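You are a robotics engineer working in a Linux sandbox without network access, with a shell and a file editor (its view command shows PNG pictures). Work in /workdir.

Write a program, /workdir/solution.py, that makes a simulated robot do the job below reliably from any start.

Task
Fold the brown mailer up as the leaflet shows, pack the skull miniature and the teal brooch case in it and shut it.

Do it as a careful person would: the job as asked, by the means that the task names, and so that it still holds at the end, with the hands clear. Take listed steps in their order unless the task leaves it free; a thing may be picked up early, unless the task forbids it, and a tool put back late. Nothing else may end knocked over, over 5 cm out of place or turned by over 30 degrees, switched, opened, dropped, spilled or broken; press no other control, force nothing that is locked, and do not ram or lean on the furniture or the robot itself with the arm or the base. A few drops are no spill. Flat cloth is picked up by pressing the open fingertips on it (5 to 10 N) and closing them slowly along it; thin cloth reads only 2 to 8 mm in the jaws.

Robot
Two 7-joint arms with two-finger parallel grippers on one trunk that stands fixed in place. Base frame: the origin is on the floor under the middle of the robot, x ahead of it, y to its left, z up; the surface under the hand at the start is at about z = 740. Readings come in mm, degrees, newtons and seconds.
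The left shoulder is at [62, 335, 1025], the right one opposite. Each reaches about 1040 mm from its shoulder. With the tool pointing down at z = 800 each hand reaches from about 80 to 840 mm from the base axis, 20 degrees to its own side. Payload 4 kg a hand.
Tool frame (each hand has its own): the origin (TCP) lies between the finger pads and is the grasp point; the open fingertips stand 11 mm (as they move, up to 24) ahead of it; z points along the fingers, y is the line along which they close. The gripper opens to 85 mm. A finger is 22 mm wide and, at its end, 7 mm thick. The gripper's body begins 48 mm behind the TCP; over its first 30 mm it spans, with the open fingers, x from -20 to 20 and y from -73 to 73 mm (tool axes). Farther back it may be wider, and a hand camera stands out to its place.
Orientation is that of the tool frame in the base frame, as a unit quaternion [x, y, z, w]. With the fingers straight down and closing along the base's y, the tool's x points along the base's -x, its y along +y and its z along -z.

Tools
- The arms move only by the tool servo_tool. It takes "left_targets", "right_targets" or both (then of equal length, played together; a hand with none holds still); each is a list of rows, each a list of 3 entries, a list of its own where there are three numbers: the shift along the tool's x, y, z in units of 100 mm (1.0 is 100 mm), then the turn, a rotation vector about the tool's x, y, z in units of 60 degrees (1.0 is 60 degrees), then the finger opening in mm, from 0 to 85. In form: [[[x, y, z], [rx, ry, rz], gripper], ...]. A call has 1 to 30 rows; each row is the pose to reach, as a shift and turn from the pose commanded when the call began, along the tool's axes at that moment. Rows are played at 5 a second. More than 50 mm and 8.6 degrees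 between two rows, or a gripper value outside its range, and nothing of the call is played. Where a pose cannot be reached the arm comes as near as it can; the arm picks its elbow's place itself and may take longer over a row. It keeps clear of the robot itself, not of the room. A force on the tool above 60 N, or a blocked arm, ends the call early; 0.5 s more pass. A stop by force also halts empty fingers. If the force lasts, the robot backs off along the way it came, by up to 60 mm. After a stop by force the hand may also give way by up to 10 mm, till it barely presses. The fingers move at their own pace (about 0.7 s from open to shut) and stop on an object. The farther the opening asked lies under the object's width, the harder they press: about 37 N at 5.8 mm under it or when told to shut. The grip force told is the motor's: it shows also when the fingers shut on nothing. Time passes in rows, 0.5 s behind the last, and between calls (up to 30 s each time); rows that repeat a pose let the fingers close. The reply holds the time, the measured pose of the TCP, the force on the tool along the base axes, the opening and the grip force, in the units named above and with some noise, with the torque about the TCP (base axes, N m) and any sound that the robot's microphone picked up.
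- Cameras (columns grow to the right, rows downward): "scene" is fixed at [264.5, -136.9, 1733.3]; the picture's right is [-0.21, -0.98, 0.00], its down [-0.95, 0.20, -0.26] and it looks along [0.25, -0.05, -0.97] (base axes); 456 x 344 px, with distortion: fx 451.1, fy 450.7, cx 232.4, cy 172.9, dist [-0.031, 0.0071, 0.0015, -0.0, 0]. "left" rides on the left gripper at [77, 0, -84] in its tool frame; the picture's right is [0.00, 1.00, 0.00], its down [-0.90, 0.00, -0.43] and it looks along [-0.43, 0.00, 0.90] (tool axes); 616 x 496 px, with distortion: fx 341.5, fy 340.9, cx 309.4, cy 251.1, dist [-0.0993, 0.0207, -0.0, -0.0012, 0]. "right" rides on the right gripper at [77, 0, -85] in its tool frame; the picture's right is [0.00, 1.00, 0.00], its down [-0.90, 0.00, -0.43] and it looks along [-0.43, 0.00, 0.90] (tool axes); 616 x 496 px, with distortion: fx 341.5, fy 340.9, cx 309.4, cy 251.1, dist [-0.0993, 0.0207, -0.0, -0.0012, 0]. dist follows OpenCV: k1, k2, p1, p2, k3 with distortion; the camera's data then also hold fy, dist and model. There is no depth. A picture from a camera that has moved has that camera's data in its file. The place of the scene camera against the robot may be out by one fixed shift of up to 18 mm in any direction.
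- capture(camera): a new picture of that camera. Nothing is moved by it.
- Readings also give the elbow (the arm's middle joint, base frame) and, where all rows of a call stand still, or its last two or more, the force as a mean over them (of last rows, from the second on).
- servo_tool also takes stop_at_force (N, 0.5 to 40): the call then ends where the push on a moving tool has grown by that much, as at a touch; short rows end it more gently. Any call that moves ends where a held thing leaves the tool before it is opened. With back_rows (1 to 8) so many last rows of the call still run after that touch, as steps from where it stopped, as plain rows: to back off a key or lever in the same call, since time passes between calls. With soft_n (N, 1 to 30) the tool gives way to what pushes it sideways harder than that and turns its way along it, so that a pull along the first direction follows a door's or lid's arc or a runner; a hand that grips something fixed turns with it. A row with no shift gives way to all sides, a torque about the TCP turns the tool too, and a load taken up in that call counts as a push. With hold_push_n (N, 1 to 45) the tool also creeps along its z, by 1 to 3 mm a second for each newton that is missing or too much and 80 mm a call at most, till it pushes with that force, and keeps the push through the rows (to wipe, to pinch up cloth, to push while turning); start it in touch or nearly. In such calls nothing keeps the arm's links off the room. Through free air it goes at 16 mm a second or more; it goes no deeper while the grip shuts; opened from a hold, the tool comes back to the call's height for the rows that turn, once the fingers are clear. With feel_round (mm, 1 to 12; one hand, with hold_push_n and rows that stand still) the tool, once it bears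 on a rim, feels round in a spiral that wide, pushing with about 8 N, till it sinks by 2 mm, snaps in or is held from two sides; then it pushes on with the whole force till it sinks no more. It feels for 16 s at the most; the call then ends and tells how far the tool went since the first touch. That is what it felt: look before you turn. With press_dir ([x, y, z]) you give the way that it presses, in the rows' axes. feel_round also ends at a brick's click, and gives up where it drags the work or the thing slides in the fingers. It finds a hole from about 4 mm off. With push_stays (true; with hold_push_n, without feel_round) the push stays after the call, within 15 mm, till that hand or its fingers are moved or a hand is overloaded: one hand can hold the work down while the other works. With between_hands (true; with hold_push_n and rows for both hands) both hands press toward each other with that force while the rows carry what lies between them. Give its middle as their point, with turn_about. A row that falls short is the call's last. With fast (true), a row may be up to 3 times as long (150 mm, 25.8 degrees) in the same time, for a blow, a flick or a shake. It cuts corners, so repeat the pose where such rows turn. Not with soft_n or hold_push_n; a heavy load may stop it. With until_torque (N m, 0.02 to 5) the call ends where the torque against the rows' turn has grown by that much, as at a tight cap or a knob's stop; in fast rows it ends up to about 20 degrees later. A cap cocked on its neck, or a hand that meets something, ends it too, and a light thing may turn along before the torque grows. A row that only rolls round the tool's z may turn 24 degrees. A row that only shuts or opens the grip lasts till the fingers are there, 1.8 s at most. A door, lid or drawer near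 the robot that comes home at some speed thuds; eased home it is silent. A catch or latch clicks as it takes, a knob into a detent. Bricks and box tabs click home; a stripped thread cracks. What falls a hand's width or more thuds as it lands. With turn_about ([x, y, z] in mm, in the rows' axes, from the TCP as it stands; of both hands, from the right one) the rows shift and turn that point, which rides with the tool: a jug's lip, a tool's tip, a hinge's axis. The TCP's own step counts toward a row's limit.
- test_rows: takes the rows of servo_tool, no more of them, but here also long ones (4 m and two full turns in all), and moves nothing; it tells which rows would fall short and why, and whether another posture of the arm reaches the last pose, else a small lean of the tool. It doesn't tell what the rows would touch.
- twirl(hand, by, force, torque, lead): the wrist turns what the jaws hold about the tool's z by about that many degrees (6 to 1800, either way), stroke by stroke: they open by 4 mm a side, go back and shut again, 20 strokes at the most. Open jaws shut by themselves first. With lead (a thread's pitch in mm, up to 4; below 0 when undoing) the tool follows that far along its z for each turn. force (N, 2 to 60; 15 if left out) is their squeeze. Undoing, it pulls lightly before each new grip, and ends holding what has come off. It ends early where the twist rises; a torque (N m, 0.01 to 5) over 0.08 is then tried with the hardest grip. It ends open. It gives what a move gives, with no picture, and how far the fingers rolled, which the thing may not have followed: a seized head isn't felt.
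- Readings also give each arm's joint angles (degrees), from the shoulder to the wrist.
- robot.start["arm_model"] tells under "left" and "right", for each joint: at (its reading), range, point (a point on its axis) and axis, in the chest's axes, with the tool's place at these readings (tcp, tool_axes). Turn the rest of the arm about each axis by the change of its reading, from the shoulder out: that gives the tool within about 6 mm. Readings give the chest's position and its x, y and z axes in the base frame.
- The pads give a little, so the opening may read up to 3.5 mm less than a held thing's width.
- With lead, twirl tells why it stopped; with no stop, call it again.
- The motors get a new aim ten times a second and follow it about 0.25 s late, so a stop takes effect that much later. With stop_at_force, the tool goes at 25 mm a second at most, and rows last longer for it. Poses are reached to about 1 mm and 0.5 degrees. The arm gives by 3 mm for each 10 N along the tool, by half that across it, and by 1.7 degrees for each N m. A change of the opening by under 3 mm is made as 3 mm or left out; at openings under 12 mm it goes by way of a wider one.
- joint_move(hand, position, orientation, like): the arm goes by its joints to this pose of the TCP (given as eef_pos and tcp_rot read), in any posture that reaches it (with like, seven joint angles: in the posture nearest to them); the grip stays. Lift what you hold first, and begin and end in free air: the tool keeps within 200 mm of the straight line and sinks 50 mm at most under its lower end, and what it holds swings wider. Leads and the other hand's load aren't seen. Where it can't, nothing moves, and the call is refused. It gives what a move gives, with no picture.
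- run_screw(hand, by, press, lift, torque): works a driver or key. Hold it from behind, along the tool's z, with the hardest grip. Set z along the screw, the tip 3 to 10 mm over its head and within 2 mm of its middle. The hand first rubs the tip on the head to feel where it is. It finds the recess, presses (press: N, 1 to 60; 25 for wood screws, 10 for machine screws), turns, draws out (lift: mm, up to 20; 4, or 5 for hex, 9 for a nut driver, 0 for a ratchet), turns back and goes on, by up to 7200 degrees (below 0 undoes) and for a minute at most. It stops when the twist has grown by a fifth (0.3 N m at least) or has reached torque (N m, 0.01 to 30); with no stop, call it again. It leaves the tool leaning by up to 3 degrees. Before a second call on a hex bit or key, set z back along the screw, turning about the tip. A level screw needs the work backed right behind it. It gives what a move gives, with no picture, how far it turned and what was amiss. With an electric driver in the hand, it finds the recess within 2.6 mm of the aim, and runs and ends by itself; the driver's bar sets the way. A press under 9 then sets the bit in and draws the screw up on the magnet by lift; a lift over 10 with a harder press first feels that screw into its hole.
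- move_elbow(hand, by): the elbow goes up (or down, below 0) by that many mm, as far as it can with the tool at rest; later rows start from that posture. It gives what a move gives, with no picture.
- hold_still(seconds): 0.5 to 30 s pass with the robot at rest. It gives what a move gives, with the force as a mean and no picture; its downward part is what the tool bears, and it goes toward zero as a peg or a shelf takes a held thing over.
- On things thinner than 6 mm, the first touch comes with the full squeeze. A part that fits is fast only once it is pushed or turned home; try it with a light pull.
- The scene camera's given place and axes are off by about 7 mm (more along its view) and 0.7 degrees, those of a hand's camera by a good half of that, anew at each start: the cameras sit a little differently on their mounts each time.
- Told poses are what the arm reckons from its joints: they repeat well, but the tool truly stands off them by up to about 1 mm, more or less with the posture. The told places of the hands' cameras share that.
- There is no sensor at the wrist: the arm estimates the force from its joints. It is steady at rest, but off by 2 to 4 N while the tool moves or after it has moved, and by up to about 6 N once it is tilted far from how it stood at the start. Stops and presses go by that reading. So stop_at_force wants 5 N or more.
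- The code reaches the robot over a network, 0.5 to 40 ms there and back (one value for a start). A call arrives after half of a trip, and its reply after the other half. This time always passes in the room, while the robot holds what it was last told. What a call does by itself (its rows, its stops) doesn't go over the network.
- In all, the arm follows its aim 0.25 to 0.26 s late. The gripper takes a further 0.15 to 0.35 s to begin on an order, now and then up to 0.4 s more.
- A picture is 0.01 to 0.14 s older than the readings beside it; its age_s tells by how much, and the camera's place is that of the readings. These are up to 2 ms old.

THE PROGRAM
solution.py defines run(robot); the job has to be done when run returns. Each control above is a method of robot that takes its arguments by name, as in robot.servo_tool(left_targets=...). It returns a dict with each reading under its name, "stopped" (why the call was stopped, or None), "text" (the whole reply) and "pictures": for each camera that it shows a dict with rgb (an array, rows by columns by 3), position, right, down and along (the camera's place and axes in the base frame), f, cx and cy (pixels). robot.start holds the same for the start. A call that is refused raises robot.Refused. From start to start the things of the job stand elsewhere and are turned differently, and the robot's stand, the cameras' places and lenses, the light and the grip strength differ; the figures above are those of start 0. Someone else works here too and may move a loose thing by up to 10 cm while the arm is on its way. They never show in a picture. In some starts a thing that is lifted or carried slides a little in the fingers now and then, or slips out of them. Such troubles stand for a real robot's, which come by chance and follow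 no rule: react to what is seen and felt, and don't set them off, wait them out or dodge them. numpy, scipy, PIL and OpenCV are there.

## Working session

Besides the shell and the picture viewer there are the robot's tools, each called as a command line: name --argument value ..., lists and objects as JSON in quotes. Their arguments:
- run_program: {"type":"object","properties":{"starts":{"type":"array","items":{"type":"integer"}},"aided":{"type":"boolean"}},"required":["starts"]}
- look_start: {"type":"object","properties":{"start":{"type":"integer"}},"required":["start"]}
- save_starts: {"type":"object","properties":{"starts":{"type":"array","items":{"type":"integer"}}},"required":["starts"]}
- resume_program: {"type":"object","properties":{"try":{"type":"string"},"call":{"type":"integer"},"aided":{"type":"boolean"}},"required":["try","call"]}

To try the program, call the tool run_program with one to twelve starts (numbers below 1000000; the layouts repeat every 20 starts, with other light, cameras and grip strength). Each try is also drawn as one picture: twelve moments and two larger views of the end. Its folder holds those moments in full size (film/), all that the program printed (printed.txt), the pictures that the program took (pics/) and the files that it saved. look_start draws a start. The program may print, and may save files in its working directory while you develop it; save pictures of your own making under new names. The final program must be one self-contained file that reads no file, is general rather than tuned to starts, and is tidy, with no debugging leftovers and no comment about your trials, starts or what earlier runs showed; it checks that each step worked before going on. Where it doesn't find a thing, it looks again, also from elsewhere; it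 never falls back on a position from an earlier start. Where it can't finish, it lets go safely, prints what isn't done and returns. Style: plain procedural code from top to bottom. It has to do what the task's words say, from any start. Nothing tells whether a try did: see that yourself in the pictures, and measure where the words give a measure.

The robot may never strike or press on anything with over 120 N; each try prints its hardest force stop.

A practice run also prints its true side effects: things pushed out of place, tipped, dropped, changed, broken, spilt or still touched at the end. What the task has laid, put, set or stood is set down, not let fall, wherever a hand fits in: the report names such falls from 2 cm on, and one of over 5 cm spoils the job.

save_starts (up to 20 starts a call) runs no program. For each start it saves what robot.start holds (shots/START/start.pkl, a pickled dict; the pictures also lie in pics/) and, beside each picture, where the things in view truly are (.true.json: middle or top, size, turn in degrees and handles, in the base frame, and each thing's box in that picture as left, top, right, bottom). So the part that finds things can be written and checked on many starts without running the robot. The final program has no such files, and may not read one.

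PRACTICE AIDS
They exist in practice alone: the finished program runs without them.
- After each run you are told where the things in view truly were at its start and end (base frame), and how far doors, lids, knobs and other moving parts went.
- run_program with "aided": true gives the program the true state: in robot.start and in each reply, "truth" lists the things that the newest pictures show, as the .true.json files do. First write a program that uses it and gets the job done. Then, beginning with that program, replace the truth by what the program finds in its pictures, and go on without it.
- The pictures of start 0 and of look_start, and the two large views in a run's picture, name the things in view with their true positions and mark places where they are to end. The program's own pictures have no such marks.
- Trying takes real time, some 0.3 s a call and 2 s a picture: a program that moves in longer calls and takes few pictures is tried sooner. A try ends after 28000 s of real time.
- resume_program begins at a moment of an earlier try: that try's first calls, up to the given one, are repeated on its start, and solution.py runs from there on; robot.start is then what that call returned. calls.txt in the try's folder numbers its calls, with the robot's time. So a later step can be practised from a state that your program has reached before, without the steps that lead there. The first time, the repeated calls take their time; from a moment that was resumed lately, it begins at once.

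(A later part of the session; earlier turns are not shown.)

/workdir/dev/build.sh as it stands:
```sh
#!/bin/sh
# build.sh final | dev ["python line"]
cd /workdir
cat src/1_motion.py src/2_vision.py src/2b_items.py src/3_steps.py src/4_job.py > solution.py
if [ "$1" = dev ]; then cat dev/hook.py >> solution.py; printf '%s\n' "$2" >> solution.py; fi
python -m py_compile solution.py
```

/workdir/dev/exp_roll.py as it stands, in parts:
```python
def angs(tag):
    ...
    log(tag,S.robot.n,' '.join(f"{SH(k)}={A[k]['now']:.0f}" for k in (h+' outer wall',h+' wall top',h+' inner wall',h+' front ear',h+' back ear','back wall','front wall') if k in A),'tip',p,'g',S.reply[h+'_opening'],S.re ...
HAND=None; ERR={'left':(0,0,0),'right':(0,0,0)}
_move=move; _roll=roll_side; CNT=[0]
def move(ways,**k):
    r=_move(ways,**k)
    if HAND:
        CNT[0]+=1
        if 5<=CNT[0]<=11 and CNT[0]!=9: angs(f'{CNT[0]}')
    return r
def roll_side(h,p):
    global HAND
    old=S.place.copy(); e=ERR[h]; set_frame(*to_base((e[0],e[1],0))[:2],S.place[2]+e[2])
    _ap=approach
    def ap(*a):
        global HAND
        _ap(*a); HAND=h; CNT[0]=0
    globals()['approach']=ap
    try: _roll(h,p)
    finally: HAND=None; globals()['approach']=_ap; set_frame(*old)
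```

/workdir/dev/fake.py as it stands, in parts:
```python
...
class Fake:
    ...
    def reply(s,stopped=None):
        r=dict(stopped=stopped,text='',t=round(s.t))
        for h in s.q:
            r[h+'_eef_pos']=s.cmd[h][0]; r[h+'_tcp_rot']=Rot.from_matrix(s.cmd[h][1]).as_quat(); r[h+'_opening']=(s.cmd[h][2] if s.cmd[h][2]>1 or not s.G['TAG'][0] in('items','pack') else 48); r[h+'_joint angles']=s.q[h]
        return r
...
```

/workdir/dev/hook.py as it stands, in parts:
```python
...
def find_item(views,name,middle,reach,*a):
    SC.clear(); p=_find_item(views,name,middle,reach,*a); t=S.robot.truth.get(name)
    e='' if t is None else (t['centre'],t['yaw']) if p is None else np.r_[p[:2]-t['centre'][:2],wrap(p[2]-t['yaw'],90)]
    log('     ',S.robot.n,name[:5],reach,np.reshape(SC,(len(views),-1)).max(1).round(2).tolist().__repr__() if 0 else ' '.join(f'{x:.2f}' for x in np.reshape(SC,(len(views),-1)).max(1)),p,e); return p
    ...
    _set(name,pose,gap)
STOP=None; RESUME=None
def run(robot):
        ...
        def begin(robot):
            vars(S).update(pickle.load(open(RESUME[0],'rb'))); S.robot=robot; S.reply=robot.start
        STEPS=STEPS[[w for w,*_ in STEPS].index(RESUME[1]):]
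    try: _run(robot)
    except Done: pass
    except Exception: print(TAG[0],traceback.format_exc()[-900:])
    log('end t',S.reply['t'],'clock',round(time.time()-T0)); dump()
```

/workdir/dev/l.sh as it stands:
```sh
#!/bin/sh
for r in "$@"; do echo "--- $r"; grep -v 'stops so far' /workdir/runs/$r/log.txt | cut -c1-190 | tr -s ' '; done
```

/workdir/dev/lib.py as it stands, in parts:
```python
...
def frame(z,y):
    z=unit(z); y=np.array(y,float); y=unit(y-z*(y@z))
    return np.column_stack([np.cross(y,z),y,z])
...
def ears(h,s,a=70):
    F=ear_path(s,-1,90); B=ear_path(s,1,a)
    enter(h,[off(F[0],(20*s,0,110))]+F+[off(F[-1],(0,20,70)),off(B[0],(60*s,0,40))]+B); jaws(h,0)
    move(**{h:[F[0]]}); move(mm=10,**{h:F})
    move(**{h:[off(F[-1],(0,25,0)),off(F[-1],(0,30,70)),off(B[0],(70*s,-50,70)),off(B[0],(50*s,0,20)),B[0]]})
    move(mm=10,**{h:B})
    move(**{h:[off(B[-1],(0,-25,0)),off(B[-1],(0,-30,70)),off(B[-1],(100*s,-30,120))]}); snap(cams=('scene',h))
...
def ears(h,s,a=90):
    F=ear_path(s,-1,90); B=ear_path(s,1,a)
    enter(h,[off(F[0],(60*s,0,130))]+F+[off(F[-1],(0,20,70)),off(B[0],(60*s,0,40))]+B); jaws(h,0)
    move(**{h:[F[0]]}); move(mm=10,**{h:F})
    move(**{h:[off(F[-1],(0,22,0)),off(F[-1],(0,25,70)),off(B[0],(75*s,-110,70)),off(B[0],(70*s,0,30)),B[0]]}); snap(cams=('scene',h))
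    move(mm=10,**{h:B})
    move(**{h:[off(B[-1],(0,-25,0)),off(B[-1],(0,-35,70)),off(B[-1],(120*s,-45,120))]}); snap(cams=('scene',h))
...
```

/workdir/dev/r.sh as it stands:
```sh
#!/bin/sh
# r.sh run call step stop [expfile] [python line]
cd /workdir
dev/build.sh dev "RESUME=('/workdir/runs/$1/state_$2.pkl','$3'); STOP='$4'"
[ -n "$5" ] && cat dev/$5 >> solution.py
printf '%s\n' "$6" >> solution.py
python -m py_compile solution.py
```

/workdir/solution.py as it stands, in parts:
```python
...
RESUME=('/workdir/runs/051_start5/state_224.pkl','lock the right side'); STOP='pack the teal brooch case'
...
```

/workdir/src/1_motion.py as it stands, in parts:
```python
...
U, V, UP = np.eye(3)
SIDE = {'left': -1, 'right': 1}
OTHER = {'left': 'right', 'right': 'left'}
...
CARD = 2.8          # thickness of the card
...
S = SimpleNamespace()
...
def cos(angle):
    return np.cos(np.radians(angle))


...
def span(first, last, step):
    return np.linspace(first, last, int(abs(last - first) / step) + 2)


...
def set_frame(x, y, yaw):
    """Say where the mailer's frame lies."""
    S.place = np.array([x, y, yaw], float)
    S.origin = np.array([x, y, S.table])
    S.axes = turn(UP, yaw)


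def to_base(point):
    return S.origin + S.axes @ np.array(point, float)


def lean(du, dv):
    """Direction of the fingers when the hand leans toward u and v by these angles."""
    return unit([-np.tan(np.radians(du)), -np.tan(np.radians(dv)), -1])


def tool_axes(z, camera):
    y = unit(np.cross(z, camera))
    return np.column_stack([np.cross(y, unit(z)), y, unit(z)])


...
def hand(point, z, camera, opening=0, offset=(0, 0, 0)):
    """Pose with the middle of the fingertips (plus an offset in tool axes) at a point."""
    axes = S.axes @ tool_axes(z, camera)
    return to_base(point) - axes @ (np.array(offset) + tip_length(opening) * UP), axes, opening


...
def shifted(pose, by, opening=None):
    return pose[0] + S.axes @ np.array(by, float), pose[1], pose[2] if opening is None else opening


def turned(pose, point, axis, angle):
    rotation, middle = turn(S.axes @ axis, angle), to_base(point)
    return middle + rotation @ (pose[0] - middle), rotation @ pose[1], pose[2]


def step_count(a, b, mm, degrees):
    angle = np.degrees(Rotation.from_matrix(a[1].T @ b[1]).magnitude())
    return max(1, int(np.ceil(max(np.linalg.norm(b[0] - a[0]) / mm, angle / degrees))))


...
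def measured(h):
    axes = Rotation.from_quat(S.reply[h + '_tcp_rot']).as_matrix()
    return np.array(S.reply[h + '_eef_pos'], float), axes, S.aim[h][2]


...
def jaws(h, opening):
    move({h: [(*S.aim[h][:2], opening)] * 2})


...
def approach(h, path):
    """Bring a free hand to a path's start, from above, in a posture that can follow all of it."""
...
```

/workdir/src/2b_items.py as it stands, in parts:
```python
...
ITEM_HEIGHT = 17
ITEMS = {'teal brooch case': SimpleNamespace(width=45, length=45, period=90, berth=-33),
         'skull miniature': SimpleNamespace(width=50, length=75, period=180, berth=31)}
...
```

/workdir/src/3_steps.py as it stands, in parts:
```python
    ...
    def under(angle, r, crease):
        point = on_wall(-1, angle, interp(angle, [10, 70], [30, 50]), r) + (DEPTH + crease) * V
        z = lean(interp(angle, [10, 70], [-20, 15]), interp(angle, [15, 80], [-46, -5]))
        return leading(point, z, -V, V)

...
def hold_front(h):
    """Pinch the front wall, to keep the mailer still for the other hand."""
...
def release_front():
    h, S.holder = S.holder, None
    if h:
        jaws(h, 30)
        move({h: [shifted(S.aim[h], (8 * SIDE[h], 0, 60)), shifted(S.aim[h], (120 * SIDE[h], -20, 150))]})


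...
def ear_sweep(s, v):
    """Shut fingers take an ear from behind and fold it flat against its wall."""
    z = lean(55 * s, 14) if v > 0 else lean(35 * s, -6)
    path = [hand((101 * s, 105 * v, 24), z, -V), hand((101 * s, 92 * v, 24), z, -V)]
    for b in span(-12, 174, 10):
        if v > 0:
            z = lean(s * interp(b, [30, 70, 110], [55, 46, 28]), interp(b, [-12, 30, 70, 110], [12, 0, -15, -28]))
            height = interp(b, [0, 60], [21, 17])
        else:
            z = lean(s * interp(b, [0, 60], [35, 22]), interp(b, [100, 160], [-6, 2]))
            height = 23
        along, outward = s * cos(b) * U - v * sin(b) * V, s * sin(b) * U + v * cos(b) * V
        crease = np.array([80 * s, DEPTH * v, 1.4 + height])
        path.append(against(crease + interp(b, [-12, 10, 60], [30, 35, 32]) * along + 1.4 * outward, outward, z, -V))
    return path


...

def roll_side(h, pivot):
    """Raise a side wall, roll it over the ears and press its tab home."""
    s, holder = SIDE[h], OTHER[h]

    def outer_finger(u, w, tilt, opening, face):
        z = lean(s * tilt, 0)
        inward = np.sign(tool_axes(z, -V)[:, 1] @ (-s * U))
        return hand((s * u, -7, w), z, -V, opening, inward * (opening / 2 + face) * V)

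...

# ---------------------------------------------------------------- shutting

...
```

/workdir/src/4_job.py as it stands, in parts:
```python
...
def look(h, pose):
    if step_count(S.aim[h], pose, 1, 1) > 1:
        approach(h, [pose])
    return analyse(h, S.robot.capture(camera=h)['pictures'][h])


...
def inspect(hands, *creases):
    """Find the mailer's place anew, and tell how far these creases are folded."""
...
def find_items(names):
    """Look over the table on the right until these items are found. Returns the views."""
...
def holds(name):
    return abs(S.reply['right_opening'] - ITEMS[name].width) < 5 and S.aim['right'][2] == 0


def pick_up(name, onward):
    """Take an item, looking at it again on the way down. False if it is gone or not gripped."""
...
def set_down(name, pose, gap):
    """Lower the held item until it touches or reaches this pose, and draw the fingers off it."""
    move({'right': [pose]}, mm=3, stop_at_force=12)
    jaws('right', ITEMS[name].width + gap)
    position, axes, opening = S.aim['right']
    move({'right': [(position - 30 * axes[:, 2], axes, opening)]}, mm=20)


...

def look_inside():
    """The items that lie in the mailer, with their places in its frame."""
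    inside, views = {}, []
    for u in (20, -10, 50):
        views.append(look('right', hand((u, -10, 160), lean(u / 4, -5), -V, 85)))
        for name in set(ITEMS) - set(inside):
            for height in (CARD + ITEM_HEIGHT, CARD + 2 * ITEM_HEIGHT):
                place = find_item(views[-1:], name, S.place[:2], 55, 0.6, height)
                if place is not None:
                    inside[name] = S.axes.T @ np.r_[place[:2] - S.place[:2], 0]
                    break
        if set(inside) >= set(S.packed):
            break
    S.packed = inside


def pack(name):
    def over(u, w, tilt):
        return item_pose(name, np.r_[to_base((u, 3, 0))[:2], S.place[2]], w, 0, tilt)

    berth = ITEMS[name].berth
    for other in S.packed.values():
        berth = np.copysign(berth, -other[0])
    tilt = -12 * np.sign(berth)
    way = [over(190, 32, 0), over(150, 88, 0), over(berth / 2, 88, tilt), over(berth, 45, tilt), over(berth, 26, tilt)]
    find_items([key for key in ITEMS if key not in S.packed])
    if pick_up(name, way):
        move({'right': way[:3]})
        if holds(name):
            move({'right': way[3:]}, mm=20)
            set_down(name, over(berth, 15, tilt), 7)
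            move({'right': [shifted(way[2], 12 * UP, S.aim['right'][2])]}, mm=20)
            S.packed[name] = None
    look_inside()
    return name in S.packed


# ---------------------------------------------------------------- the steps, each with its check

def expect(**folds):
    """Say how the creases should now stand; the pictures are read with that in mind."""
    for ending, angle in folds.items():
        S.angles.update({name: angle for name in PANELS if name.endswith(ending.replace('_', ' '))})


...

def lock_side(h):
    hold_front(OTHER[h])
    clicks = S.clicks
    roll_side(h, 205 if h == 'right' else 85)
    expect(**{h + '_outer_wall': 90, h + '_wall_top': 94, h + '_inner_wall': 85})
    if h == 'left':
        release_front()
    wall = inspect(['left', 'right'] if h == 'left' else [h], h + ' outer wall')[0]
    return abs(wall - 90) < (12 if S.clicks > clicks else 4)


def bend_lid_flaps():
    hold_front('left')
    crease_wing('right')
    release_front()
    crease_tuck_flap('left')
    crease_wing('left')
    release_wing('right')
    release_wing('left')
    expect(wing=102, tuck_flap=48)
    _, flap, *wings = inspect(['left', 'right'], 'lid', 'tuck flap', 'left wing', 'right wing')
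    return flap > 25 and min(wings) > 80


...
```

View /workdir/view/s.png

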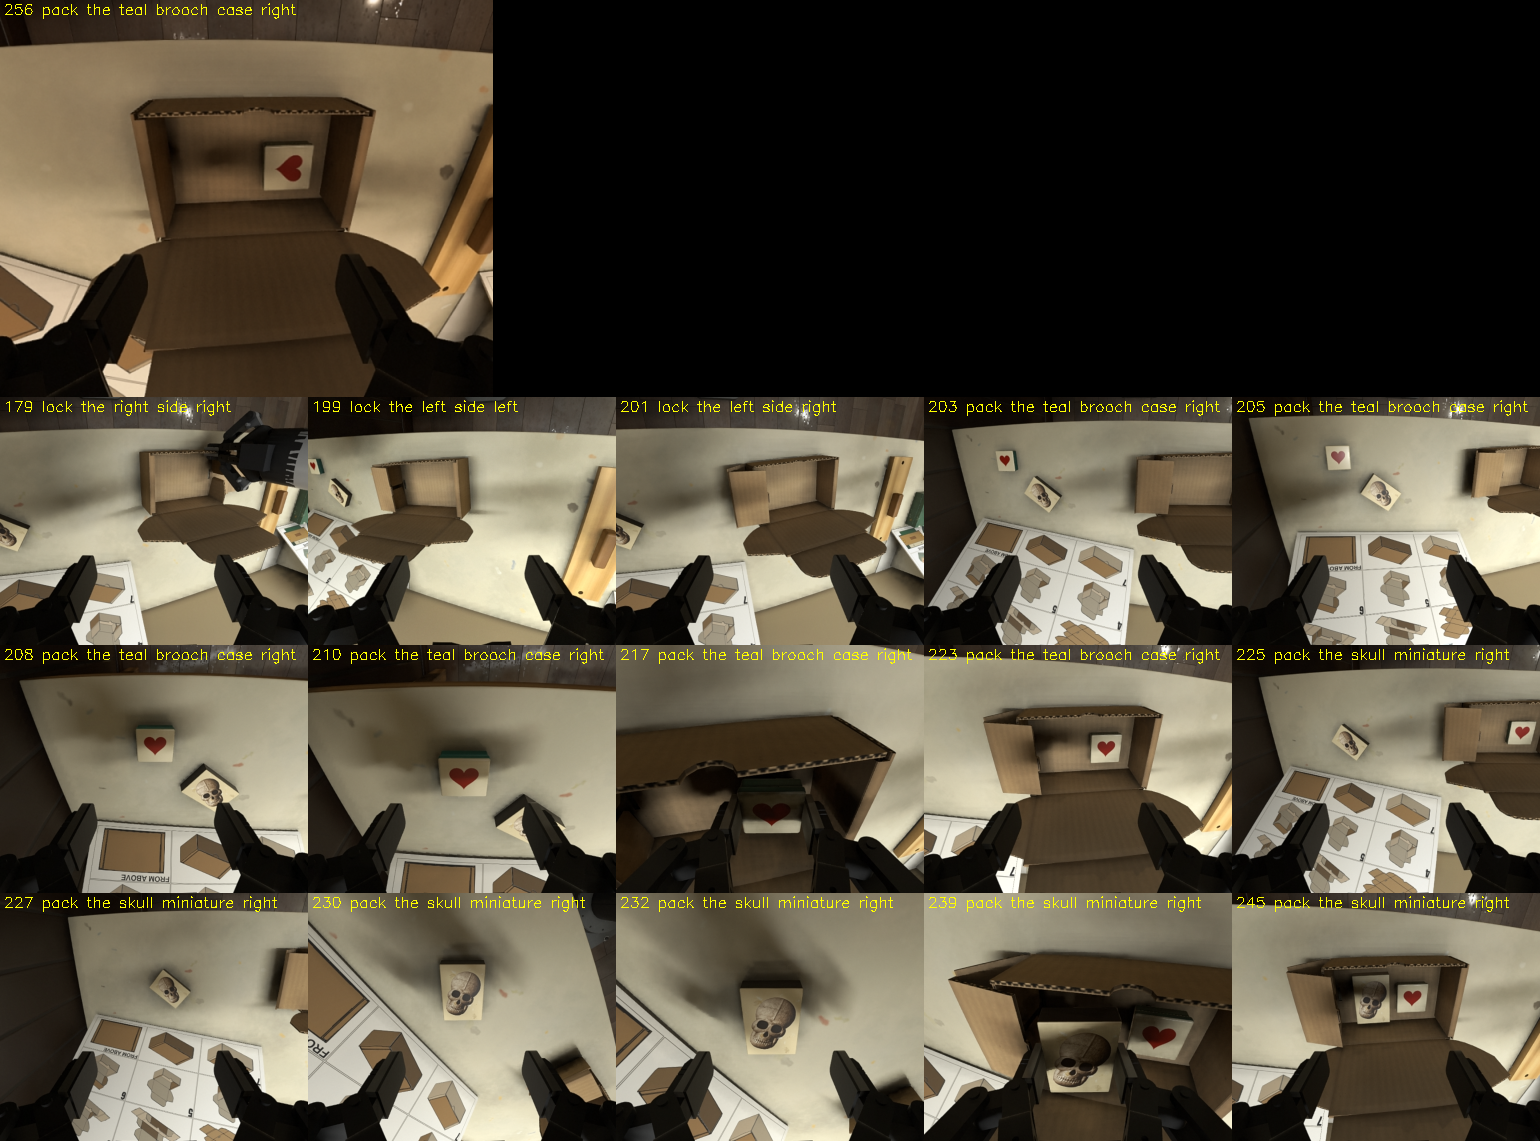

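```bash
cd /workdir && python - <<'E'
p='src/3_steps.py'; s=open(p).read()
old=s[s.index("def roll_side(h, pivot):"):s.index("# ---------------------------------------------------------------- shutting")]
new='''def roll_side(h, creased):
    """Raise a side wall and roll it over the ears. The other hand tips the mailer to let a finger under."""
    s, holder = SIDE[h], OTHER[h]

    def finger(which, point, tilt, opening, back=0):
        """Pose with the inner (1) or outer (-1) fingertip at a point (u, w)."""
        z = lean(s * tilt, 0)
        inward = np.sign(tool_axes(z, -V)[:, 1] @ (-s * U))
        return hand((s * point[0], -7, point[1]), z, -V, opening, which * inward * (opening / 2 + back) * V)

    def on_flap(crease, angle, r):
        return np.add(crease, (r * cos(angle) + 1.4 * sin(angle), r * sin(angle) - 1.4 * cos(angle)))

    if creased:
        up = [finger(-1, on_flap((83.2, 1.4), a, 48), 48, 52) for a in span(12, 88, 5)]
        over = [finger(-1, (85, 49), tilt, 52) for tilt in span(48, 15, 8)]
    else:
        up = [finger(1, on_flap((83.2, 1.4 + interp(a, [0, 20], [10, 0])), a, 103), interp(a, [30, 88], [48, 25]), 0, 7)
              for a in span(5, 88, 5)]
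        over = [finger(1, on_flap((83.2, 59.5), 90 + a, 45), interp(a, [0, 80], [25, 3]), interp(a, [0, 80], [0, 62]), 7)
                for a in span(7, 90, 7)]
    for a in span(6.6, 66, 7):
        point = on_flap((76.3, 59.5), 180 + a, interp(a, [0, 50], [38, 50]))
        over.append(finger(1, point, interp(a, [0, 45], [3, 0]), 84.6 + interp(a, [0, 45, 66], [16, 6, 1]) - point[0]))
    beside = shifted(up[0], (35 * s, 0, 4))
    approach(h, [shifted(beside, 60 * UP), beside] + up + over)

    level, pivot = S.aim[holder], 205 if h == 'right' else 85
    tipped = turned(level, (-s * pivot, 0, 0), V, -s * np.degrees(42 / (pivot + 200)))
    move({h: [beside], holder: [level if creased else shifted(tipped, -UP)]}, mm=15)
    move({h: [up[0]]}, mm=15)
    move({holder: [level]}, mm=8)
    move({h: up}, mm=12)
    move({h: over}, mm=8)


def seat_tab(h):
    """Squeeze the rolled wall shut, wipe its tab down into the slot and press it home. True if it clicked."""
    def astride(u, w, opening):
        return hand((SIDE[h] * u, -7, w), -UP, -V, opening)

    clicks = S.clicks
    for w, grip in ((15, 7), (17, 5), (12, 7)):
        squeeze = [astride(84.6 - max(g, 9.7) / 2, w, g) for g in (24, 24, 20, 20, 16, 16, 12, 12, *[grip] * 5)]
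        move({h: squeeze})
        move({h: [astride(79.8, 4, grip)] * 3}, mm=2)
        move({h: [astride(80, 7, 13)] * 3})
        if S.clicks > clicks:
            break
    move({h: [astride(80, 7, 34)] * 2 + [astride(80, 75, 34), astride(78, 72, 0)]})
    jaws(h, 0)
    move({h: [astride(78, 52, 0)]}, mm=2)
    move({h: [astride(78, 85, 0), shifted(astride(170, 120, 0), -23 * V)]})
    return S.clicks > clicks


'''
s=s.replace(old,new)
s=s.replace("z = lean(55 * s, 14) if v > 0 else lean(35 * s, -6)","z = lean(55 * s, 9) if v > 0 else lean(35 * s, -6)")
s=s.replace("interp(b, [-12, 30, 70, 110], [12, 0, -15, -28])","interp(b, [-12, 30, 70, 110], [9, 0, -15, -28])")
open(p,'w').write(s)
p='src/4_job.py'; s=open(p).read()
old=s[s.index("def lock_side(h):"):s.index("def bend_lid_flaps")]
new='''def lock_side(h):
    hold_front(OTHER[h])
    roll_side(h, creased=S.angles[h + ' wall top'] > 0)
    expect(**{h + '_outer_wall': 90, h + '_wall_top': 94, h + '_inner_wall': 85})
    clicked = seat_tab(h)
    if h == 'left':
        release_front()
    wall = inspect(['left', 'right'] if h == 'left' else [h], h + ' outer wall')[0]
    return clicked and wall > 78


'''
s=s.replace(old,new)
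old=s[s.index("def look_inside():"):s.index("def pack(name):")]
new='''def look_inside(names):
    """Which of these items lie in the mailer, with their places in its frame."""
    inside = {}
    for u in (20, -10, 50):
        view = look('right', hand((u, -10, 160), lean(u / 4, -5), -V, 85))
        for height, least in ((CARD + ITEM_HEIGHT, 0.7), (CARD + 2 * ITEM_HEIGHT, 1.1)):
            for name in set(names) - set(inside):
                place = find_item([view], name, S.place[:2], 55, least, height)
                if place is not None:
                    inside[name] = S.axes.T @ np.r_[place[:2] - S.place[:2], 0]
        if len(inside) == len(names):
            break
    return inside


'''
s=s.replace(old,new)
old=s[s.index("    find_items([key for key in ITEMS if key not in S.packed])"):s.index("# ---------------------------------------------------------------- the steps")]
new='''    find_items([key for key in ITEMS if key not in S.packed])
    if not pick_up(name, way):
        return False
    move({'right': way[:3]})
    if holds(name):
        move({'right': way[3:]}, mm=20)
        set_down(name, over(berth, 15, tilt), 7)
        move({'right': [shifted(way[2], 12 * UP, S.aim['right'][2])]}, mm=20)
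    S.packed.update(look_inside([name]))
    return name in S.packed


'''
s=s.replace(old,new)
open(p,'w').write(s)
p='dev/hook.py'; s=open(p).read()
s=s.replace("S.robot=robot; S.reply=robot.start\n","""S.robot=robot; S.reply=robot.start
            for h in SIDE:
                if step_count(S.aim[h],measured(h),8,5)>1: S.aim[h]=(*measured(h)[:2],min(85,S.reply[h+'_opening']))
            exec(AFTER)
""").replace("STOP=None; RESUME=None","STOP=None; RESUME=None; AFTER=''")
open(p,'w').write(s)
p='dev/exp_roll.py'; s=open(p).read()
s=s[:s.index("HAND=None; ERR")]+'''HAND=None; ERR={'left':(0,0,0),'right':(0,0,0)}
_move=move; _roll=roll_side; _seat=seat_tab; CNT=[0]; SHOW=(4,5,7,8)
def move(ways,**k):
    r=_move(ways,**k)
    if HAND:
        CNT[0]+=1
        if CNT[0] in SHOW: angs(f'{CNT[0]}')
    return r
def roll_side(h,creased):
    e=ERR[h]; S.old=S.place.copy(); set_frame(*to_base((e[0],e[1],0))[:2],S.place[2]+e[2])
    _ap=approach
    def ap(*a):
        global HAND
        _ap(*a); HAND=h; CNT[0]=0
    globals()['approach']=ap
    try: _roll(h,creased)
    finally: globals()['approach']=_ap
def seat_tab(h):
    global HAND
    try: return _seat(h)
    finally: HAND=None; set_frame(*S.old)
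'''
open(p,'w').write(s)
E
python - <<'E'
import numpy as np
sin=lambda a:np.sin(np.radians(a)); cos=lambda a:np.cos(np.radians(a))
f=lambda c,a,r:np.add(c,(r*cos(a)+1.4*sin(a),r*sin(a)-1.4*cos(a)))
a=30; print(f((83.2,59.5),90+a,45),(83.2-45*sin(a)+1.4*cos(a),59.5+45*cos(a)+1.4*sin(a)),f((76.3,59.5),180+a,45),(76.3-45*cos(a)-1.4*sin(a),59.5-45*sin(a)+1.4*cos(a)))
E
dev/r.sh 051_start5 224 'lock the right side' 'lock the left side' exp_roll.py "STEPS=[(a,b,c,1) for a,b,c,d in STEPS]; SHOW=(1,2,4,5,7); AFTER=\"expect(right_wall_top=90)\""
```

```text
[61.91243557 99.17114317] (np.float64(61.91243556529822), np.float64(99.17114317029974)) [36.62885683 38.21243557] (np.float64(36.628856829700254), np.float64(38.212435565298215))
```

resume_program --try "051_start5" --call 237 --aided true

```text
start 5: the program ran to its end; ended at 468 s after 12 calls; force stops 0; side effects: art mailer front is still touched; art mailer right side is still touched; art mailer right inner is still touched; picture: runs/054_start5/film.png
truly, at the start (base frame, mm): brown mailer middle [527.0, 42.0, 741.0], turned -57.0 degrees; skull miniature middle [568.0, -224.0, 748.0], turned -106.0 degrees; brown mailer inside top [531.0, 45.0, 743.0], turned -57.0 degrees; teal brooch case middle [479.0, -192.0, 748.0], turned 63.0 degrees; brown mailer left back ear middle [538.0, 171.0, 741.0], turned to 0.0 degrees (shut 90.0, open 0.0); brown mailer left outer wall middle [466.0, 137.0, 741.0], turned to -0.0 degrees (shut 90.0, open 0.0); brown mailer back wall middle [595.0, 87.0, 741.0], turned to -0.0 degrees (shut 90.0, open 0.0); brown mailer left wall top middle [448.0, 164.0, 741.0], turned to -0.0 degrees (shut 90.0, open 0.0); brown mailer left lid wing middle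 [610.0, 208.0, 741.0], turned to 0.0 degrees (shut 90.0, open 0.0); brown mailer left inner wall middle [431.0, 190.0, 741.0], turned to -0.0 degrees (shut 90.0, open 0.0); brown mailer left front ear middle [405.0, 85.0, 741.0], turned to -0.0 degrees (shut 90.0, open 0.0); brown mailer lid middle [661.0, 130.0, 741.0], turned to -0.0 degrees (shut 90.0, open 0.0); brown mailer front wall middle [460.0, -1.0, 741.0], turned to 0.0 degrees (shut 90.0, open 0.0); brown mailer right back ear middle [650.0, 0.0, 741.0], turned to 0.0 degrees (shut 90.0, open 0.0); brown mailer right outer wall middle [589.0, -52.0, 741.0], turned to -0.0 degrees (shut 90.0, open 0.0); brown mailer right lid wing middle [712.0, 52.0, 741.0], turned to 0.0 degrees (shut 90.0, open 0.0)
truly, at the end (base frame, mm): brown mailer middle [510.0, 65.0, 742.0], turned -90.0 degrees; skull miniature middle [589.0, -281.0, 748.0], turned -91.0 degrees; brown mailer inside top [514.0, 65.0, 743.0], turned -90.0 degrees; teal brooch case middle [491.0, -341.0, 748.0], turned 0.0 degrees; brown mailer right inner wall middle [510.0, -2.0, 776.0], turned to 87.0 degrees (shut 90.0, open 0.0); brown mailer right outer wall middle [510.0, -19.0, 771.0], turned to 88.2 degrees (shut 90.0, open 0.0); brown mailer right wall top middle [510.0, -16.0, 801.0], turned to 70.0 degrees (shut 90.0, open 0.0); brown mailer right front ear middle [481.0, -15.0, 769.0], turned to 89.3 degrees (shut 90.0, open 0.0); brown mailer right back ear middle [541.0, -15.0, 771.0], turned to 89.2 degrees (shut 90.0, open 0.0); brown mailer left front ear middle [482.0, 146.0, 769.0], turned to 88.0 degrees (shut 90.0, open 0.0); brown mailer front wall middle [459.0, 66.0, 770.0], turned to 90.0 degrees (shut 90.0, open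 0.0); brown mailer left back ear middle [542.0, 148.0, 771.0], turned to 81.6 degrees (shut 90.0, open 0.0); brown mailer left outer wall middle [511.0, 178.0, 742.0], turned to 0.7 degrees (shut 90.0, open 0.0); brown mailer back wall middle [564.0, 65.0, 771.0], turned to 86.1 degrees (shut 90.0, open 0.0); brown mailer right lid wing middle [567.0, -28.0, 850.0], turned to 1.3 degrees (shut 90.0, open 0.0); brown mailer left wall top middle [511.0, 210.0, 742.0], turned to 1.2 degrees (shut 90.0, open 0.0)
truly, parts that move: brown mailer left back ear turns from 90 (shut) to 0 (open) degrees: 0 at the start, 0 to 81.7 on the way, 81.6 at the end; brown mailer left outer wall turns from 90 (shut) to 0 (open) degrees: -0 at the start, -0 to 3.5 on the way, 0.7 at the end; brown mailer back wall turns from 90 (shut) to 0 (open) degrees: -0 at the start, -0 to 90.9 on the way, 86.1 at the end; brown mailer left wall top turns from 90 (shut) to 0 (open) degrees: -0 at the start, -0 to 1.2 on the way, 1.2 at the end; brown mailer left lid wing turns from 90 (shut) to 0 (open) degrees: 0 at the start, 0 to 1.2 on the way, 1.2 at the end; brown mailer left inner wall turns from 90 (shut) to 0 (open) degrees: -0 at the start, -0 to 0.9 on the way, 0.9 at the end; brown mailer left front ear turns from 90 (shut) to 0 (open) degrees: -0 at the start, -0 to 88.1 on the way, 88 at the end; brown mailer lid turns from 90 (shut) to 0 (open) degrees: -0 at the start, -0 to 1.3 on the way, 1 at the end
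lock the right side ~~~~~~^^^^^^^^^^^^^^^^^^^^^^^^
  File "solution.py", line 1373, in attempt
    return _attempt(logged,arguments,tries)
  File "solution.py", line 1277, in attempt
    if step(*arguments):
       ~~~~^^^^^^^^^^^^
  File "solution.py", line 1369, in logged
    try: ok=step(*a)
            ~~~~^^^^
  File "solution.py", line 1226, in lock_side
    roll_side(h, creased=S.angles[h + ' wall top'] > 0)
    ~~~~~~~~~^^^^^^^^^^^^^^^^^^^^^^^^^^^^^^^^^^^^^^^^^^
  File "solution.py", line 1442, in roll_side
    try: _roll(h,creased)
         ~~~~~^^^^^^^^^^^
  File "solution.py", line 878, in roll_side
    move({h: over}, mm=8)
    ~~~~^^^^^^^^^^^^^^^^^
  File "solution.py", line 1430, in move
    r=_move(ways,**k)
  File "solution.py", line 178, in move
    return move({h: rows[h][done:] for h in ways}, mm, degrees, loosely, **options)
TypeError: move() takes 1 positional argument but 4 were given
```

resume_program --try "051_start5" --call 263 --aided true

```text
start 5: the program ran to its end; ended at 545 s after 26 calls; force stops 0; side effects: art mailer front is still touched; art mailer right inner is still touched; picture: runs/055_start5/film.png
truly, at the start (base frame, mm): brown mailer middle [527.0, 42.0, 741.0], turned -57.0 degrees; skull miniature middle [568.0, -224.0, 748.0], turned -106.0 degrees; brown mailer inside top [531.0, 45.0, 743.0], turned -57.0 degrees; teal brooch case middle [479.0, -192.0, 748.0], turned 63.0 degrees; brown mailer left back ear middle [538.0, 171.0, 741.0], turned to 0.0 degrees (shut 90.0, open 0.0); brown mailer left outer wall middle [466.0, 137.0, 741.0], turned to -0.0 degrees (shut 90.0, open 0.0); brown mailer back wall middle [595.0, 87.0, 741.0], turned to -0.0 degrees (shut 90.0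, open 0.0); brown mailer left wall top middle [448.0, 164.0, 741.0], turned to -0.0 degrees (shut 90.0, open 0.0); brown mailer left lid wing middle [610.0, 208.0, 741.0], turned to 0.0 degrees (shut 90.0, open 0.0); brown mailer left inner wall middle [431.0, 190.0, 741.0], turned to -0.0 degrees (shut 90.0, open 0.0); brown mailer left front ear middle [405.0, 85.0, 741.0], turned to -0.0 degrees (shut 90.0, open 0.0); brown mailer lid middle [661.0, 130.0, 741.0], turned to -0.0 degrees (shut 90.0, open 0.0); brown mailer front wall middle [460.0, -1.0, 741.0], turned to 0.0 degrees (shut 90.0, open 0.0); brown mailer right back ear middle [650.0, 0.0, 741.0], turned to 0.0 degrees (shut 90.0, open 0.0); brown mailer right outer wall middle [589.0, -52.0, 741.0], turned to -0.0 degrees (shut 90.0, open 0.0); brown mailer right lid wing middle [712.0, 52.0, 741.0], turned to 0.0 degrees (shut 90.0, open 0.0)
truly, at the end (base frame, mm): brown mailer middle [510.0, 66.0, 742.0], turned -90.0 degrees; skull miniature middle [589.0, -281.0, 748.0], turned -91.0 degrees; brown mailer inside top [514.0, 66.0, 743.0], turned -90.0 degrees; teal brooch case middle [491.0, -341.0, 748.0], turned 0.0 degrees; brown mailer right inner wall middle [510.0, -31.0, 812.0], turned to 6.5 degrees (shut 90.0, open 0.0); brown mailer left front ear middle [482.0, 147.0, 769.0], turned to 87.8 degrees (shut 90.0, open 0.0); brown mailer front wall middle [459.0, 66.0, 770.0], turned to 90.2 degrees (shut 90.0, open 0.0); brown mailer right wall top middle [510.0, -52.0, 789.0], turned to 76.1 degrees (shut 90.0, open 0.0); brown mailer right front ear middle [481.0, -15.0, 769.0], turned to 86.5 degrees (shut 90.0, open 0.0); brown mailer right lid wing middle [574.0, -28.0, 849.0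], turned to 1.2 degrees (shut 90.0, open 0.0); brown mailer right outer wall middle [510.0, -36.0, 764.0], turned to 50.9 degrees (shut 90.0, open 0.0); brown mailer right back ear middle [542.0, -17.0, 772.0], turned to 82.0 degrees (shut 90.0, open 0.0); brown mailer left back ear middle [543.0, 149.0, 772.0], turned to 81.5 degrees (shut 90.0, open 0.0); brown mailer left outer wall middle [511.0, 178.0, 742.0], turned to 0.8 degrees (shut 90.0, open 0.0); brown mailer lid middle [575.0, 65.0, 849.0], turned to -0.4 degrees (shut 90.0, open 0.0); brown mailer left wall top middle [511.0, 211.0, 742.0], turned to 1.1 degrees (shut 90.0, open 0.0)
truly, parts that move: brown mailer left back ear turns from 90 (shut) to 0 (open) degrees: 0 at the start, 0 to 81.7 on the way, 81.5 at the end; brown mailer left outer wall turns from 90 (shut) to 0 (open) degrees: -0 at the start, -0 to 3.5 on the way, 0.8 at the end; brown mailer back wall turns from 90 (shut) to 0 (open) degrees: -0 at the start, -0 to 89.9 on the way, 83.2 at the end; brown mailer left wall top turns from 90 (shut) to 0 (open) degrees: -0 at the start, -0 to 1.3 on the way, 1.1 at the end; brown mailer left lid wing turns from 90 (shut) to 0 (open) degrees: 0 at the start, 0 to 1.2 on the way, 1.1 at the end; brown mailer left inner wall turns from 90 (shut) to 0 (open) degrees: -0 at the start, -0 to 1 on the way, 0.9 at the end; brown mailer left front ear turns from 90 (shut) to 0 (open) degrees: -0 at the start, -0 to 88 on the way, 87.8 at the end; brown mailer lid turns from 90 (shut) to 0 (open) degrees: -0 at the start, -0.4 to 1 on the way, -0.4 at the end
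lock the right side ^^^^
  File "solution.py", line 1373, in attempt
    return _attempt(logged,arguments,tries)
  File "solution.py", line 1277, in attempt
    if step(*arguments):
       ~~~~^^^^^^^^^^^^
  File "solution.py", line 1369, in logged
    try: ok=step(*a)
            ~~~~^^^^
  File "solution.py", line 1228, in lock_side
    clicked = seat_tab(h)
  File "solution.py", line 1446, in seat_tab
    try: return _seat(h)
                ~~~~~^^^
  File "solution.py", line 894, in seat_tab
    move({h: [astride(80, 7, 34)] * 2 + [astride(80, 75, 34), astride(78, 72, 0)]})
    ~~~~^^^^^^^^^^^^^^^^^^^^^^^^^^^^^^^^^^^^^^^^^^^^^^^^^^^^^^^^^^^^^^^^^^^^^^^^^^^
  File "solution.py", line 1430, in move
    r=_move(ways,**k)
  File "solution.py", line 178, in move
    return move({h: rows[h][done:] for h in ways}, mm, degrees, loosely, **options)
TypeError: move() takes 1 positional argument but 4 were given
```

```bash
cd /workdir && dev/l.sh $(ls runs | tail -2)
```

```text
--- 054_start5
== lock the right side call 0 t 454.3 clock 92
1 3 ROW=48 RWT=52 RIW=46 RFE=86 RBE=83 BW=87 FW=90 tip [147.5 -7.1 33. ] g 52.1 0.1 F [1.7 1. 0.5] [510.0, 65.0, 742.0] 0
2 5 ROW=67 RWT=87 RIW=23 RFE=88 RBE=91 BW=87 FW=90 tip [114.4 -6. 36.9] g 54.4 5.7 F [ 8.6 -0.8 11.3] [511.0, 67.0, 742.0] 0
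4 8 ROW=85 RWT=52 RIW=42 RFE=89 RBE=89 FW=90 tip [68.5 -7.6 68.7] g 52.5 0.5 F [ 4.9 0.8 -1.3] [510.0, 65.0, 742.0] 0
end t 467.7 clock 140
--- 055_start5
== lock the right side call 0 t 510.7 clock 196
1 3 ROW=4 RWT=71 RIW=4 RFE=86 RBE=82 BW=88 FW=90 tip [148.5 -7.7 33.2] g 52.7 0.3 F [-0.3 0.8 0.1] [511.0, 66.0, 742.0] 0
2 5 ROW=15 RWT=71 RIW=3 RFE=86 RBE=82 BW=88 FW=90 tip [113.2 -7.4 28.8] g 52.7 0.4 F [ 2.9 3. -1.3] [511.0, 66.0, 742.0] 0
4 8 ROW=83 RWT=30 RIW=-29 RFE=89 RBE=88 BW=86 FW=90 tip [69.2 -6.9 71. ] g 53.1 3.9 F [5.2 0.9 0.7] [511.0, 67.0, 742.0] 0
5 10 ROW=68 RWT=72 RIW=1 RFE=88 RBE=86 BW=86 FW=90 tip [75.7 -5.6 31. ] g 61.5 18.1 F [11.7 -6.7 24.3] [512.0, 67.0, 742.0] 0
7 13 ROW=43 RWT=76 RIW=24 RFE=86 RBE=82 BW=86 FW=90 tip [90.1 -3.7 16.4] g 60.5 17.3 F [17.1 -0.5 15.9] [512.0, 72.0, 742.0] 0
end t 544.7 clock 328
```

```bash
cd /workdir && python - <<'E'
p='src/3_steps.py'; s=open(p).read()
old=s[s.index("        up = [finger(-1, on_flap((83.2, 1.4), a, 48), 48, 52)"):s.index("    else:\n        up = [finger(1,")]
new='''        up = [finger(-1, on_flap((83.2, 1.4), a, interp(a, [60, 88], [48, 55])), 55, 0) for a in span(20, 88, 5)]
        over = [finger(-1, (85, w), tilt, opening)
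                for w, tilt, opening in ((56, 55, 20), (53, 55, 40), (51, 50, 52), (49, 15, 52))]
'''
s=s.replace(old,new); open(p,'w').write(s)
p='dev/exp_roll.py'; s=open(p).read()
s=s.replace("def move(ways,**k):\n    r=_move(ways,**k)\n    if HAND:","def move(ways,*a,**k):\n    r=_move(ways,*a,**k)\n    if HAND and not a:")
open(p,'w').write(s)
E
dev/r.sh 051_start5 224 'lock the right side' 'lock the left side' exp_roll.py "STEPS=[(a,b,c,1) for a,b,c,d in STEPS]; SHOW=(2,4,5,7); AFTER=\"expect(right_wall_top=90)\""
```

```text
(no output)
```

resume_program --try "051_start5" --call 237 --aided true

```text
start 5: the program ran to its end; ended at 486 s after 24 calls; force stops 0; side effects: art mailer front is still touched; picture: runs/056_start5/film.png
truly, at the start (base frame, mm): brown mailer middle [527.0, 42.0, 741.0], turned -57.0 degrees; skull miniature middle [568.0, -224.0, 748.0], turned -106.0 degrees; brown mailer inside top [531.0, 45.0, 743.0], turned -57.0 degrees; teal brooch case middle [479.0, -192.0, 748.0], turned 63.0 degrees; brown mailer left back ear middle [538.0, 171.0, 741.0], turned to 0.0 degrees (shut 90.0, open 0.0); brown mailer left outer wall middle [466.0, 137.0, 741.0], turned to -0.0 degrees (shut 90.0, open 0.0); brown mailer back wall middle [595.0, 87.0, 741.0], turned to -0.0 degrees (shut 90.0, open 0.0); brown mailer left wall top middle [448.0, 164.0, 741.0], turned to -0.0 degrees (shut 90.0, open 0.0); brown mailer left lid wing middle [610.0, 208.0, 741.0], turned to 0.0 degrees (shut 90.0, open 0.0); brown mailer left inner wall middle [431.0, 190.0, 741.0], turned to -0.0 degrees (shut 90.0, open 0.0); brown mailer left front ear middle [405.0, 85.0, 741.0], turned to -0.0 degrees (shut 90.0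, open 0.0); brown mailer lid middle [661.0, 130.0, 741.0], turned to -0.0 degrees (shut 90.0, open 0.0); brown mailer front wall middle [460.0, -1.0, 741.0], turned to 0.0 degrees (shut 90.0, open 0.0); brown mailer right back ear middle [650.0, 0.0, 741.0], turned to 0.0 degrees (shut 90.0, open 0.0); brown mailer right outer wall middle [589.0, -52.0, 741.0], turned to -0.0 degrees (shut 90.0, open 0.0); brown mailer right lid wing middle [712.0, 52.0, 741.0], turned to 0.0 degrees (shut 90.0, open 0.0)
truly, at the end (base frame, mm): brown mailer middle [511.0, 65.0, 742.0], turned -90.0 degrees; skull miniature middle [589.0, -281.0, 748.0], turned -91.0 degrees; brown mailer inside top [515.0, 65.0, 743.0], turned -90.0 degrees; teal brooch case middle [491.0, -341.0, 748.0], turned 0.0 degrees; brown mailer left front ear middle [482.0, 146.0, 769.0], turned to 87.9 degrees (shut 90.0, open 0.0); brown mailer front wall middle [459.0, 65.0, 770.0], turned to 90.1 degrees (shut 90.0, open 0.0); brown mailer left back ear middle [541.0, 148.0, 770.0], turned to 81.6 degrees (shut 90.0, open 0.0); brown mailer left outer wall middle [511.0, 178.0, 742.0], turned to 0.7 degrees (shut 90.0, open 0.0); brown mailer left wall top middle [512.0, 210.0, 743.0], turned to 1.1 degrees (shut 90.0, open 0.0); brown mailer back wall middle [563.0, 65.0, 771.0], turned to 88.6 degrees (shut 90.0, open 0.0); brown mailer left lid wing middle [564.0, 158.0, 850.0], turned to 1.2 degrees (shut 90.0, open 0.0); brown mailer lid middle [564.0, 65.0, 850.0], turned to 0.8 degrees (shut 90.0, open 0.0); brown mailer right front ear middle [481.0, -15.0, 769.0], turned to 89.4 degrees (shut 90.0, open 0.0); brown mailer left inner wall middle [512.0, 241.0, 744.0], turned to 0.9 degrees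 (shut 90.0, open 0.0); brown mailer right inner wall middle [510.0, -11.0, 771.0], turned to 90.2 degrees (shut 90.0, open 0.0); brown mailer right wall top middle [510.0, -15.0, 800.0], turned to 89.1 degrees (shut 90.0, open 0.0)
truly, parts that move: brown mailer left back ear turns from 90 (shut) to 0 (open) degrees: 0 at the start, 0 to 81.7 on the way, 81.6 at the end; brown mailer left outer wall turns from 90 (shut) to 0 (open) degrees: -0 at the start, -0 to 0.8 on the way, 0.7 at the end; brown mailer back wall turns from 90 (shut) to 0 (open) degrees: -0 at the start, -0 to 88.6 on the way, 88.6 at the end; brown mailer left wall top turns from 90 (shut) to 0 (open) degrees: -0 at the start, -0 to 1.2 on the way, 1.1 at the end; brown mailer left lid wing turns from 90 (shut) to 0 (open) degrees: 0 at the start, 0 to 1.2 on the way, 1.2 at the end; brown mailer left inner wall turns from 90 (shut) to 0 (open) degrees: -0 at the start, -0 to 0.9 on the way, 0.9 at the end; brown mailer left front ear turns from 90 (shut) to 0 (open) degrees: -0 at the start, -0 to 88 on the way, 87.9 at the end; brown mailer lid turns from 90 (shut) to 0 (open) degrees: -0 at the start, -0 to 1 on the way, 0.8 at the end
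```

```bash
cd /workdir && dev/l.sh $(ls runs | tail -1); dev/r.sh 051_start7 166 'lock the right side' 'pack the teal brooch case' exp_roll.py "STEPS=[(a,b,c,1) for a,b,c,d in STEPS]; SHOW=(5,6,7); ERR={'right':(-3,3,1),'left':(-3,-3,-1)}"
```

```text
--- 056_start5
== lock the right side call 0 t 454.3 clock 1
2 4 ROW=48 RWT=52 RIW=46 RFE=86 RBE=83 BW=87 FW=90 tip [128.2 -7.1 15.9] g 0.0 19.7 F [3.5 3.4 0.3] [510.0, 65.0, 742.0] 0
4 7 ROW=88 RWT=52 RIW=46 RFE=89 RBE=89 BW=86 FW=90 tip [86.1 -7.6 56.7] g 0.0 19.3 F [4.3 0.7 0.6] [510.0, 66.0, 741.0] 0
5 10 ROW=88 RWT=71 RIW=85 RFE=89 RBE=89 BW=87 FW=90 tip [70. -7.5 14.5] g 31.3 0.2 F [-0.3 0.7 -0.6] [510.0, 65.0, 742.0] 0
 ! 12 ['heard: click']
7 13 ROW=90 RWT=81 RIW=100 RFE=90 RBE=90 BW=88 FW=90 tip [79.6 -6.5 12.4] g 9.2 8.9 F [ 1.1 -2.3 14.1] [511.0, 65.0, 742.0] 0
 20 [510.5 65.8 -90.5] [-0.5 0.8 -0.5] [79, 83] ROW=90/nan
end t 486.5 clock 120
```

resume_program --try "051_start7" --call 166 --aided true

```text
start 7: the program ran to its end; ended at 442 s after 51 calls; force stops 0; side effects: none; picture: runs/057_start7/film.png
truly, at the start (base frame, mm): brown mailer middle [597.0, 99.0, 741.0], turned -94.0 degrees; skull miniature middle [571.0, -261.0, 748.0], turned 143.0 degrees; brown mailer inside top [601.0, 99.0, 743.0], turned -94.0 degrees; teal brooch case middle [553.0, -165.0, 748.0], turned 123.0 degrees; brown mailer left front ear middle [525.0, 207.0, 741.0], turned to -0.0 degrees (shut 90.0, open 0.0); brown mailer front wall middle [517.0, 105.0, 741.0], turned to 0.0 degrees (shut 90.0, open 0.0); brown mailer left outer wall middle [604.0, 211.0, 741.0], turned to -0.0 degrees (shut 90.0, open 0.0); brown mailer left wall top middle [607.0, 244.0, 741.0], turned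 to -0.0 degrees (shut 90.0, open 0.0); brown mailer left inner wall middle [609.0, 275.0, 741.0], turned to -0.0 degrees (shut 90.0, open 0.0); brown mailer left back ear middle [683.0, 196.0, 741.0], turned to 0.0 degrees (shut 90.0, open 0.0); brown mailer right front ear middle [511.0, 2.0, 741.0], turned to -0.0 degrees (shut 90.0, open 0.0); brown mailer back wall middle [677.0, 94.0, 741.0], turned to -0.0 degrees (shut 90.0, open 0.0); brown mailer right outer wall middle [589.0, -13.0, 741.0], turned to -0.0 degrees (shut 90.0, open 0.0); press platen middle [598.0, 405.0, 761.0], turned 0.0 degrees; leaflet middle [771.0, -253.0, 873.0], turned -97.0 degrees; brown mailer right wall top middle [587.0, -45.0, 741.0], turned to -0.0 degrees (shut 90.0, open 0.0)
truly, at the end (base frame, mm): brown mailer middle [511.0, 80.0, 741.0], turned -90.0 degrees; skull miniature middle [571.0, -261.0, 748.0], turned 143.0 degrees; brown mailer inside top [515.0, 80.0, 743.0], turned -90.0 degrees; teal brooch case middle [494.0, -344.0, 748.0], turned 89.0 degrees; brown mailer right lid wing middle [563.0, -12.0, 850.0], turned to 1.3 degrees (shut 90.0, open 0.0); brown mailer left lid wing middle [562.0, 174.0, 850.0], turned to 1.2 degrees (shut 90.0, open 0.0); brown mailer tuck flap middle [563.0, 81.0, 925.0], turned to -0.0 degrees (shut 90.0, open 0.0); brown mailer right wall top middle [512.0, 0.0, 799.0], turned to 94.2 degrees (shut 90.0, open 0.0); brown mailer left wall top middle [511.0, 161.0, 799.0], turned to 90.9 degrees (shut 90.0, open 0.0); brown mailer lid middle [563.0, 81.0, 849.0], turned to 1.0 degrees (shut 90.0, open 0.0); brown mailer right outer wall middle [512.0, -3.0, 771.0], turned to 89.5 degrees (shut 90.0, open 0.0); brown mailer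 left outer wall middle [510.0, 164.0, 771.0], turned to 89.5 degrees (shut 90.0, open 0.0); brown mailer right inner wall middle [512.0, 4.0, 771.0], turned to 85.1 degrees (shut 90.0, open 0.0); brown mailer left inner wall middle [511.0, 157.0, 771.0], turned to 88.4 degrees (shut 90.0, open 0.0); brown mailer right back ear middle [541.0, 0.0, 769.0], turned to 89.4 degrees (shut 90.0, open 0.0); brown mailer left back ear middle [540.0, 161.0, 769.0], turned to 89.4 degrees (shut 90.0, open 0.0)
truly, parts that move: brown mailer left front ear turns from 90 (shut) to 0 (open) degrees: -0 at the start, -65.6 to 168.9 on the way, 89.4 at the end; brown mailer front wall turns from 90 (shut) to 0 (open) degrees: 0 at the start, 0 to 157.2 on the way, 90 at the end; brown mailer left outer wall turns from 90 (shut) to 0 (open) degrees: -0 at the start, -0 to 90.3 on the way, 89.5 at the end; brown mailer left wall top turns from 90 (shut) to 0 (open) degrees: -0 at the start, -0 to 99.2 on the way, 90.9 at the end; brown mailer left inner wall turns from 90 (shut) to 0 (open) degrees: -0 at the start, -0 to 109.5 on the way, 88.4 at the end; brown mailer left back ear turns from 90 (shut) to 0 (open) degrees: 0 at the start, -78.8 to 165.6 on the way, 89.4 at the end; brown mailer right front ear turns from 90 (shut) to 0 (open) degrees: -0 at the start, -54.8 to 172 on the way, 89.4 at the end; brown mailer back wall turns from 90 (shut) to 0 (open) degrees: -0 at the start, -0 to 165.2 on the way, 89.3 at the end
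```

```bash
cd /workdir && dev/l.sh $(ls runs | tail -1)
```

```text
--- 057_start7
== lock the right side call 0 t 359.3 clock 839
5 7 ROW=90 RWT=99 RIW=55 RFE=90 RBE=90 BW=87 FW=90 tip [70.8 -6.9 14.7] g 30.7 1.9 F [0. 0.6 4.9] [511.0, 81.0, 742.0] 0
6 9 ROW=90 RWT=72 RIW=108 RFE=90 RBE=90 BW=87 FW=90 tip [81.3 -7.1 15.7] g 9.3 8.0 F [-0.9 -0.9 3.3] [511.0, 81.0, 742.0] 0
 ! 10 ['heard: click']
7 11 ROW=90 RWT=82 RIW=98 RFE=90 RBE=90 BW=88 FW=90 tip [81.1 -6.1 9.4] g 9.3 8.0 F [ 3.2 -0.4 12.6] [511.0, 81.0, 742.0] 0
 18 [511. 81.1 -89.3] [0. 1.1 0.7] [79, 77] ROW=90/nan
== lock the left side call 18 t 392.5 clock 953
5 30 LOW=90 LWT=99 LIW=58 LFE=90 LBE=90 BW=89 FW=90 tip [-69.4 -6.9 14.3] g 30.7 0.5 F [0.9 0. 0.1] [511.0, 81.0, 742.0] 0
6 32 LOW=90 LWT=71 LIW=110 LFE=90 LBE=90 BW=89 FW=90 tip [-78.1 -7.2 14.8] g 9.6 8.6 F [ 3.2 -1. 1.3] [511.0, 82.0, 742.0] 0
 ! 33 ['heard: click']
7 34 LOW=90 LWT=81 LIW=99 LFE=90 LBE=90 BW=89 FW=90 tip [-77.5 -6.1 10.1] g 9.6 9.2 F [ 2.3 -3.1 12. ] [511.0, 82.0, 742.0] 0
 45 [512.7 80.6 -89.6] [1.7 0.6 0.4] [174, 177] LOW=92/90
end t 441.9 clock 1087
```

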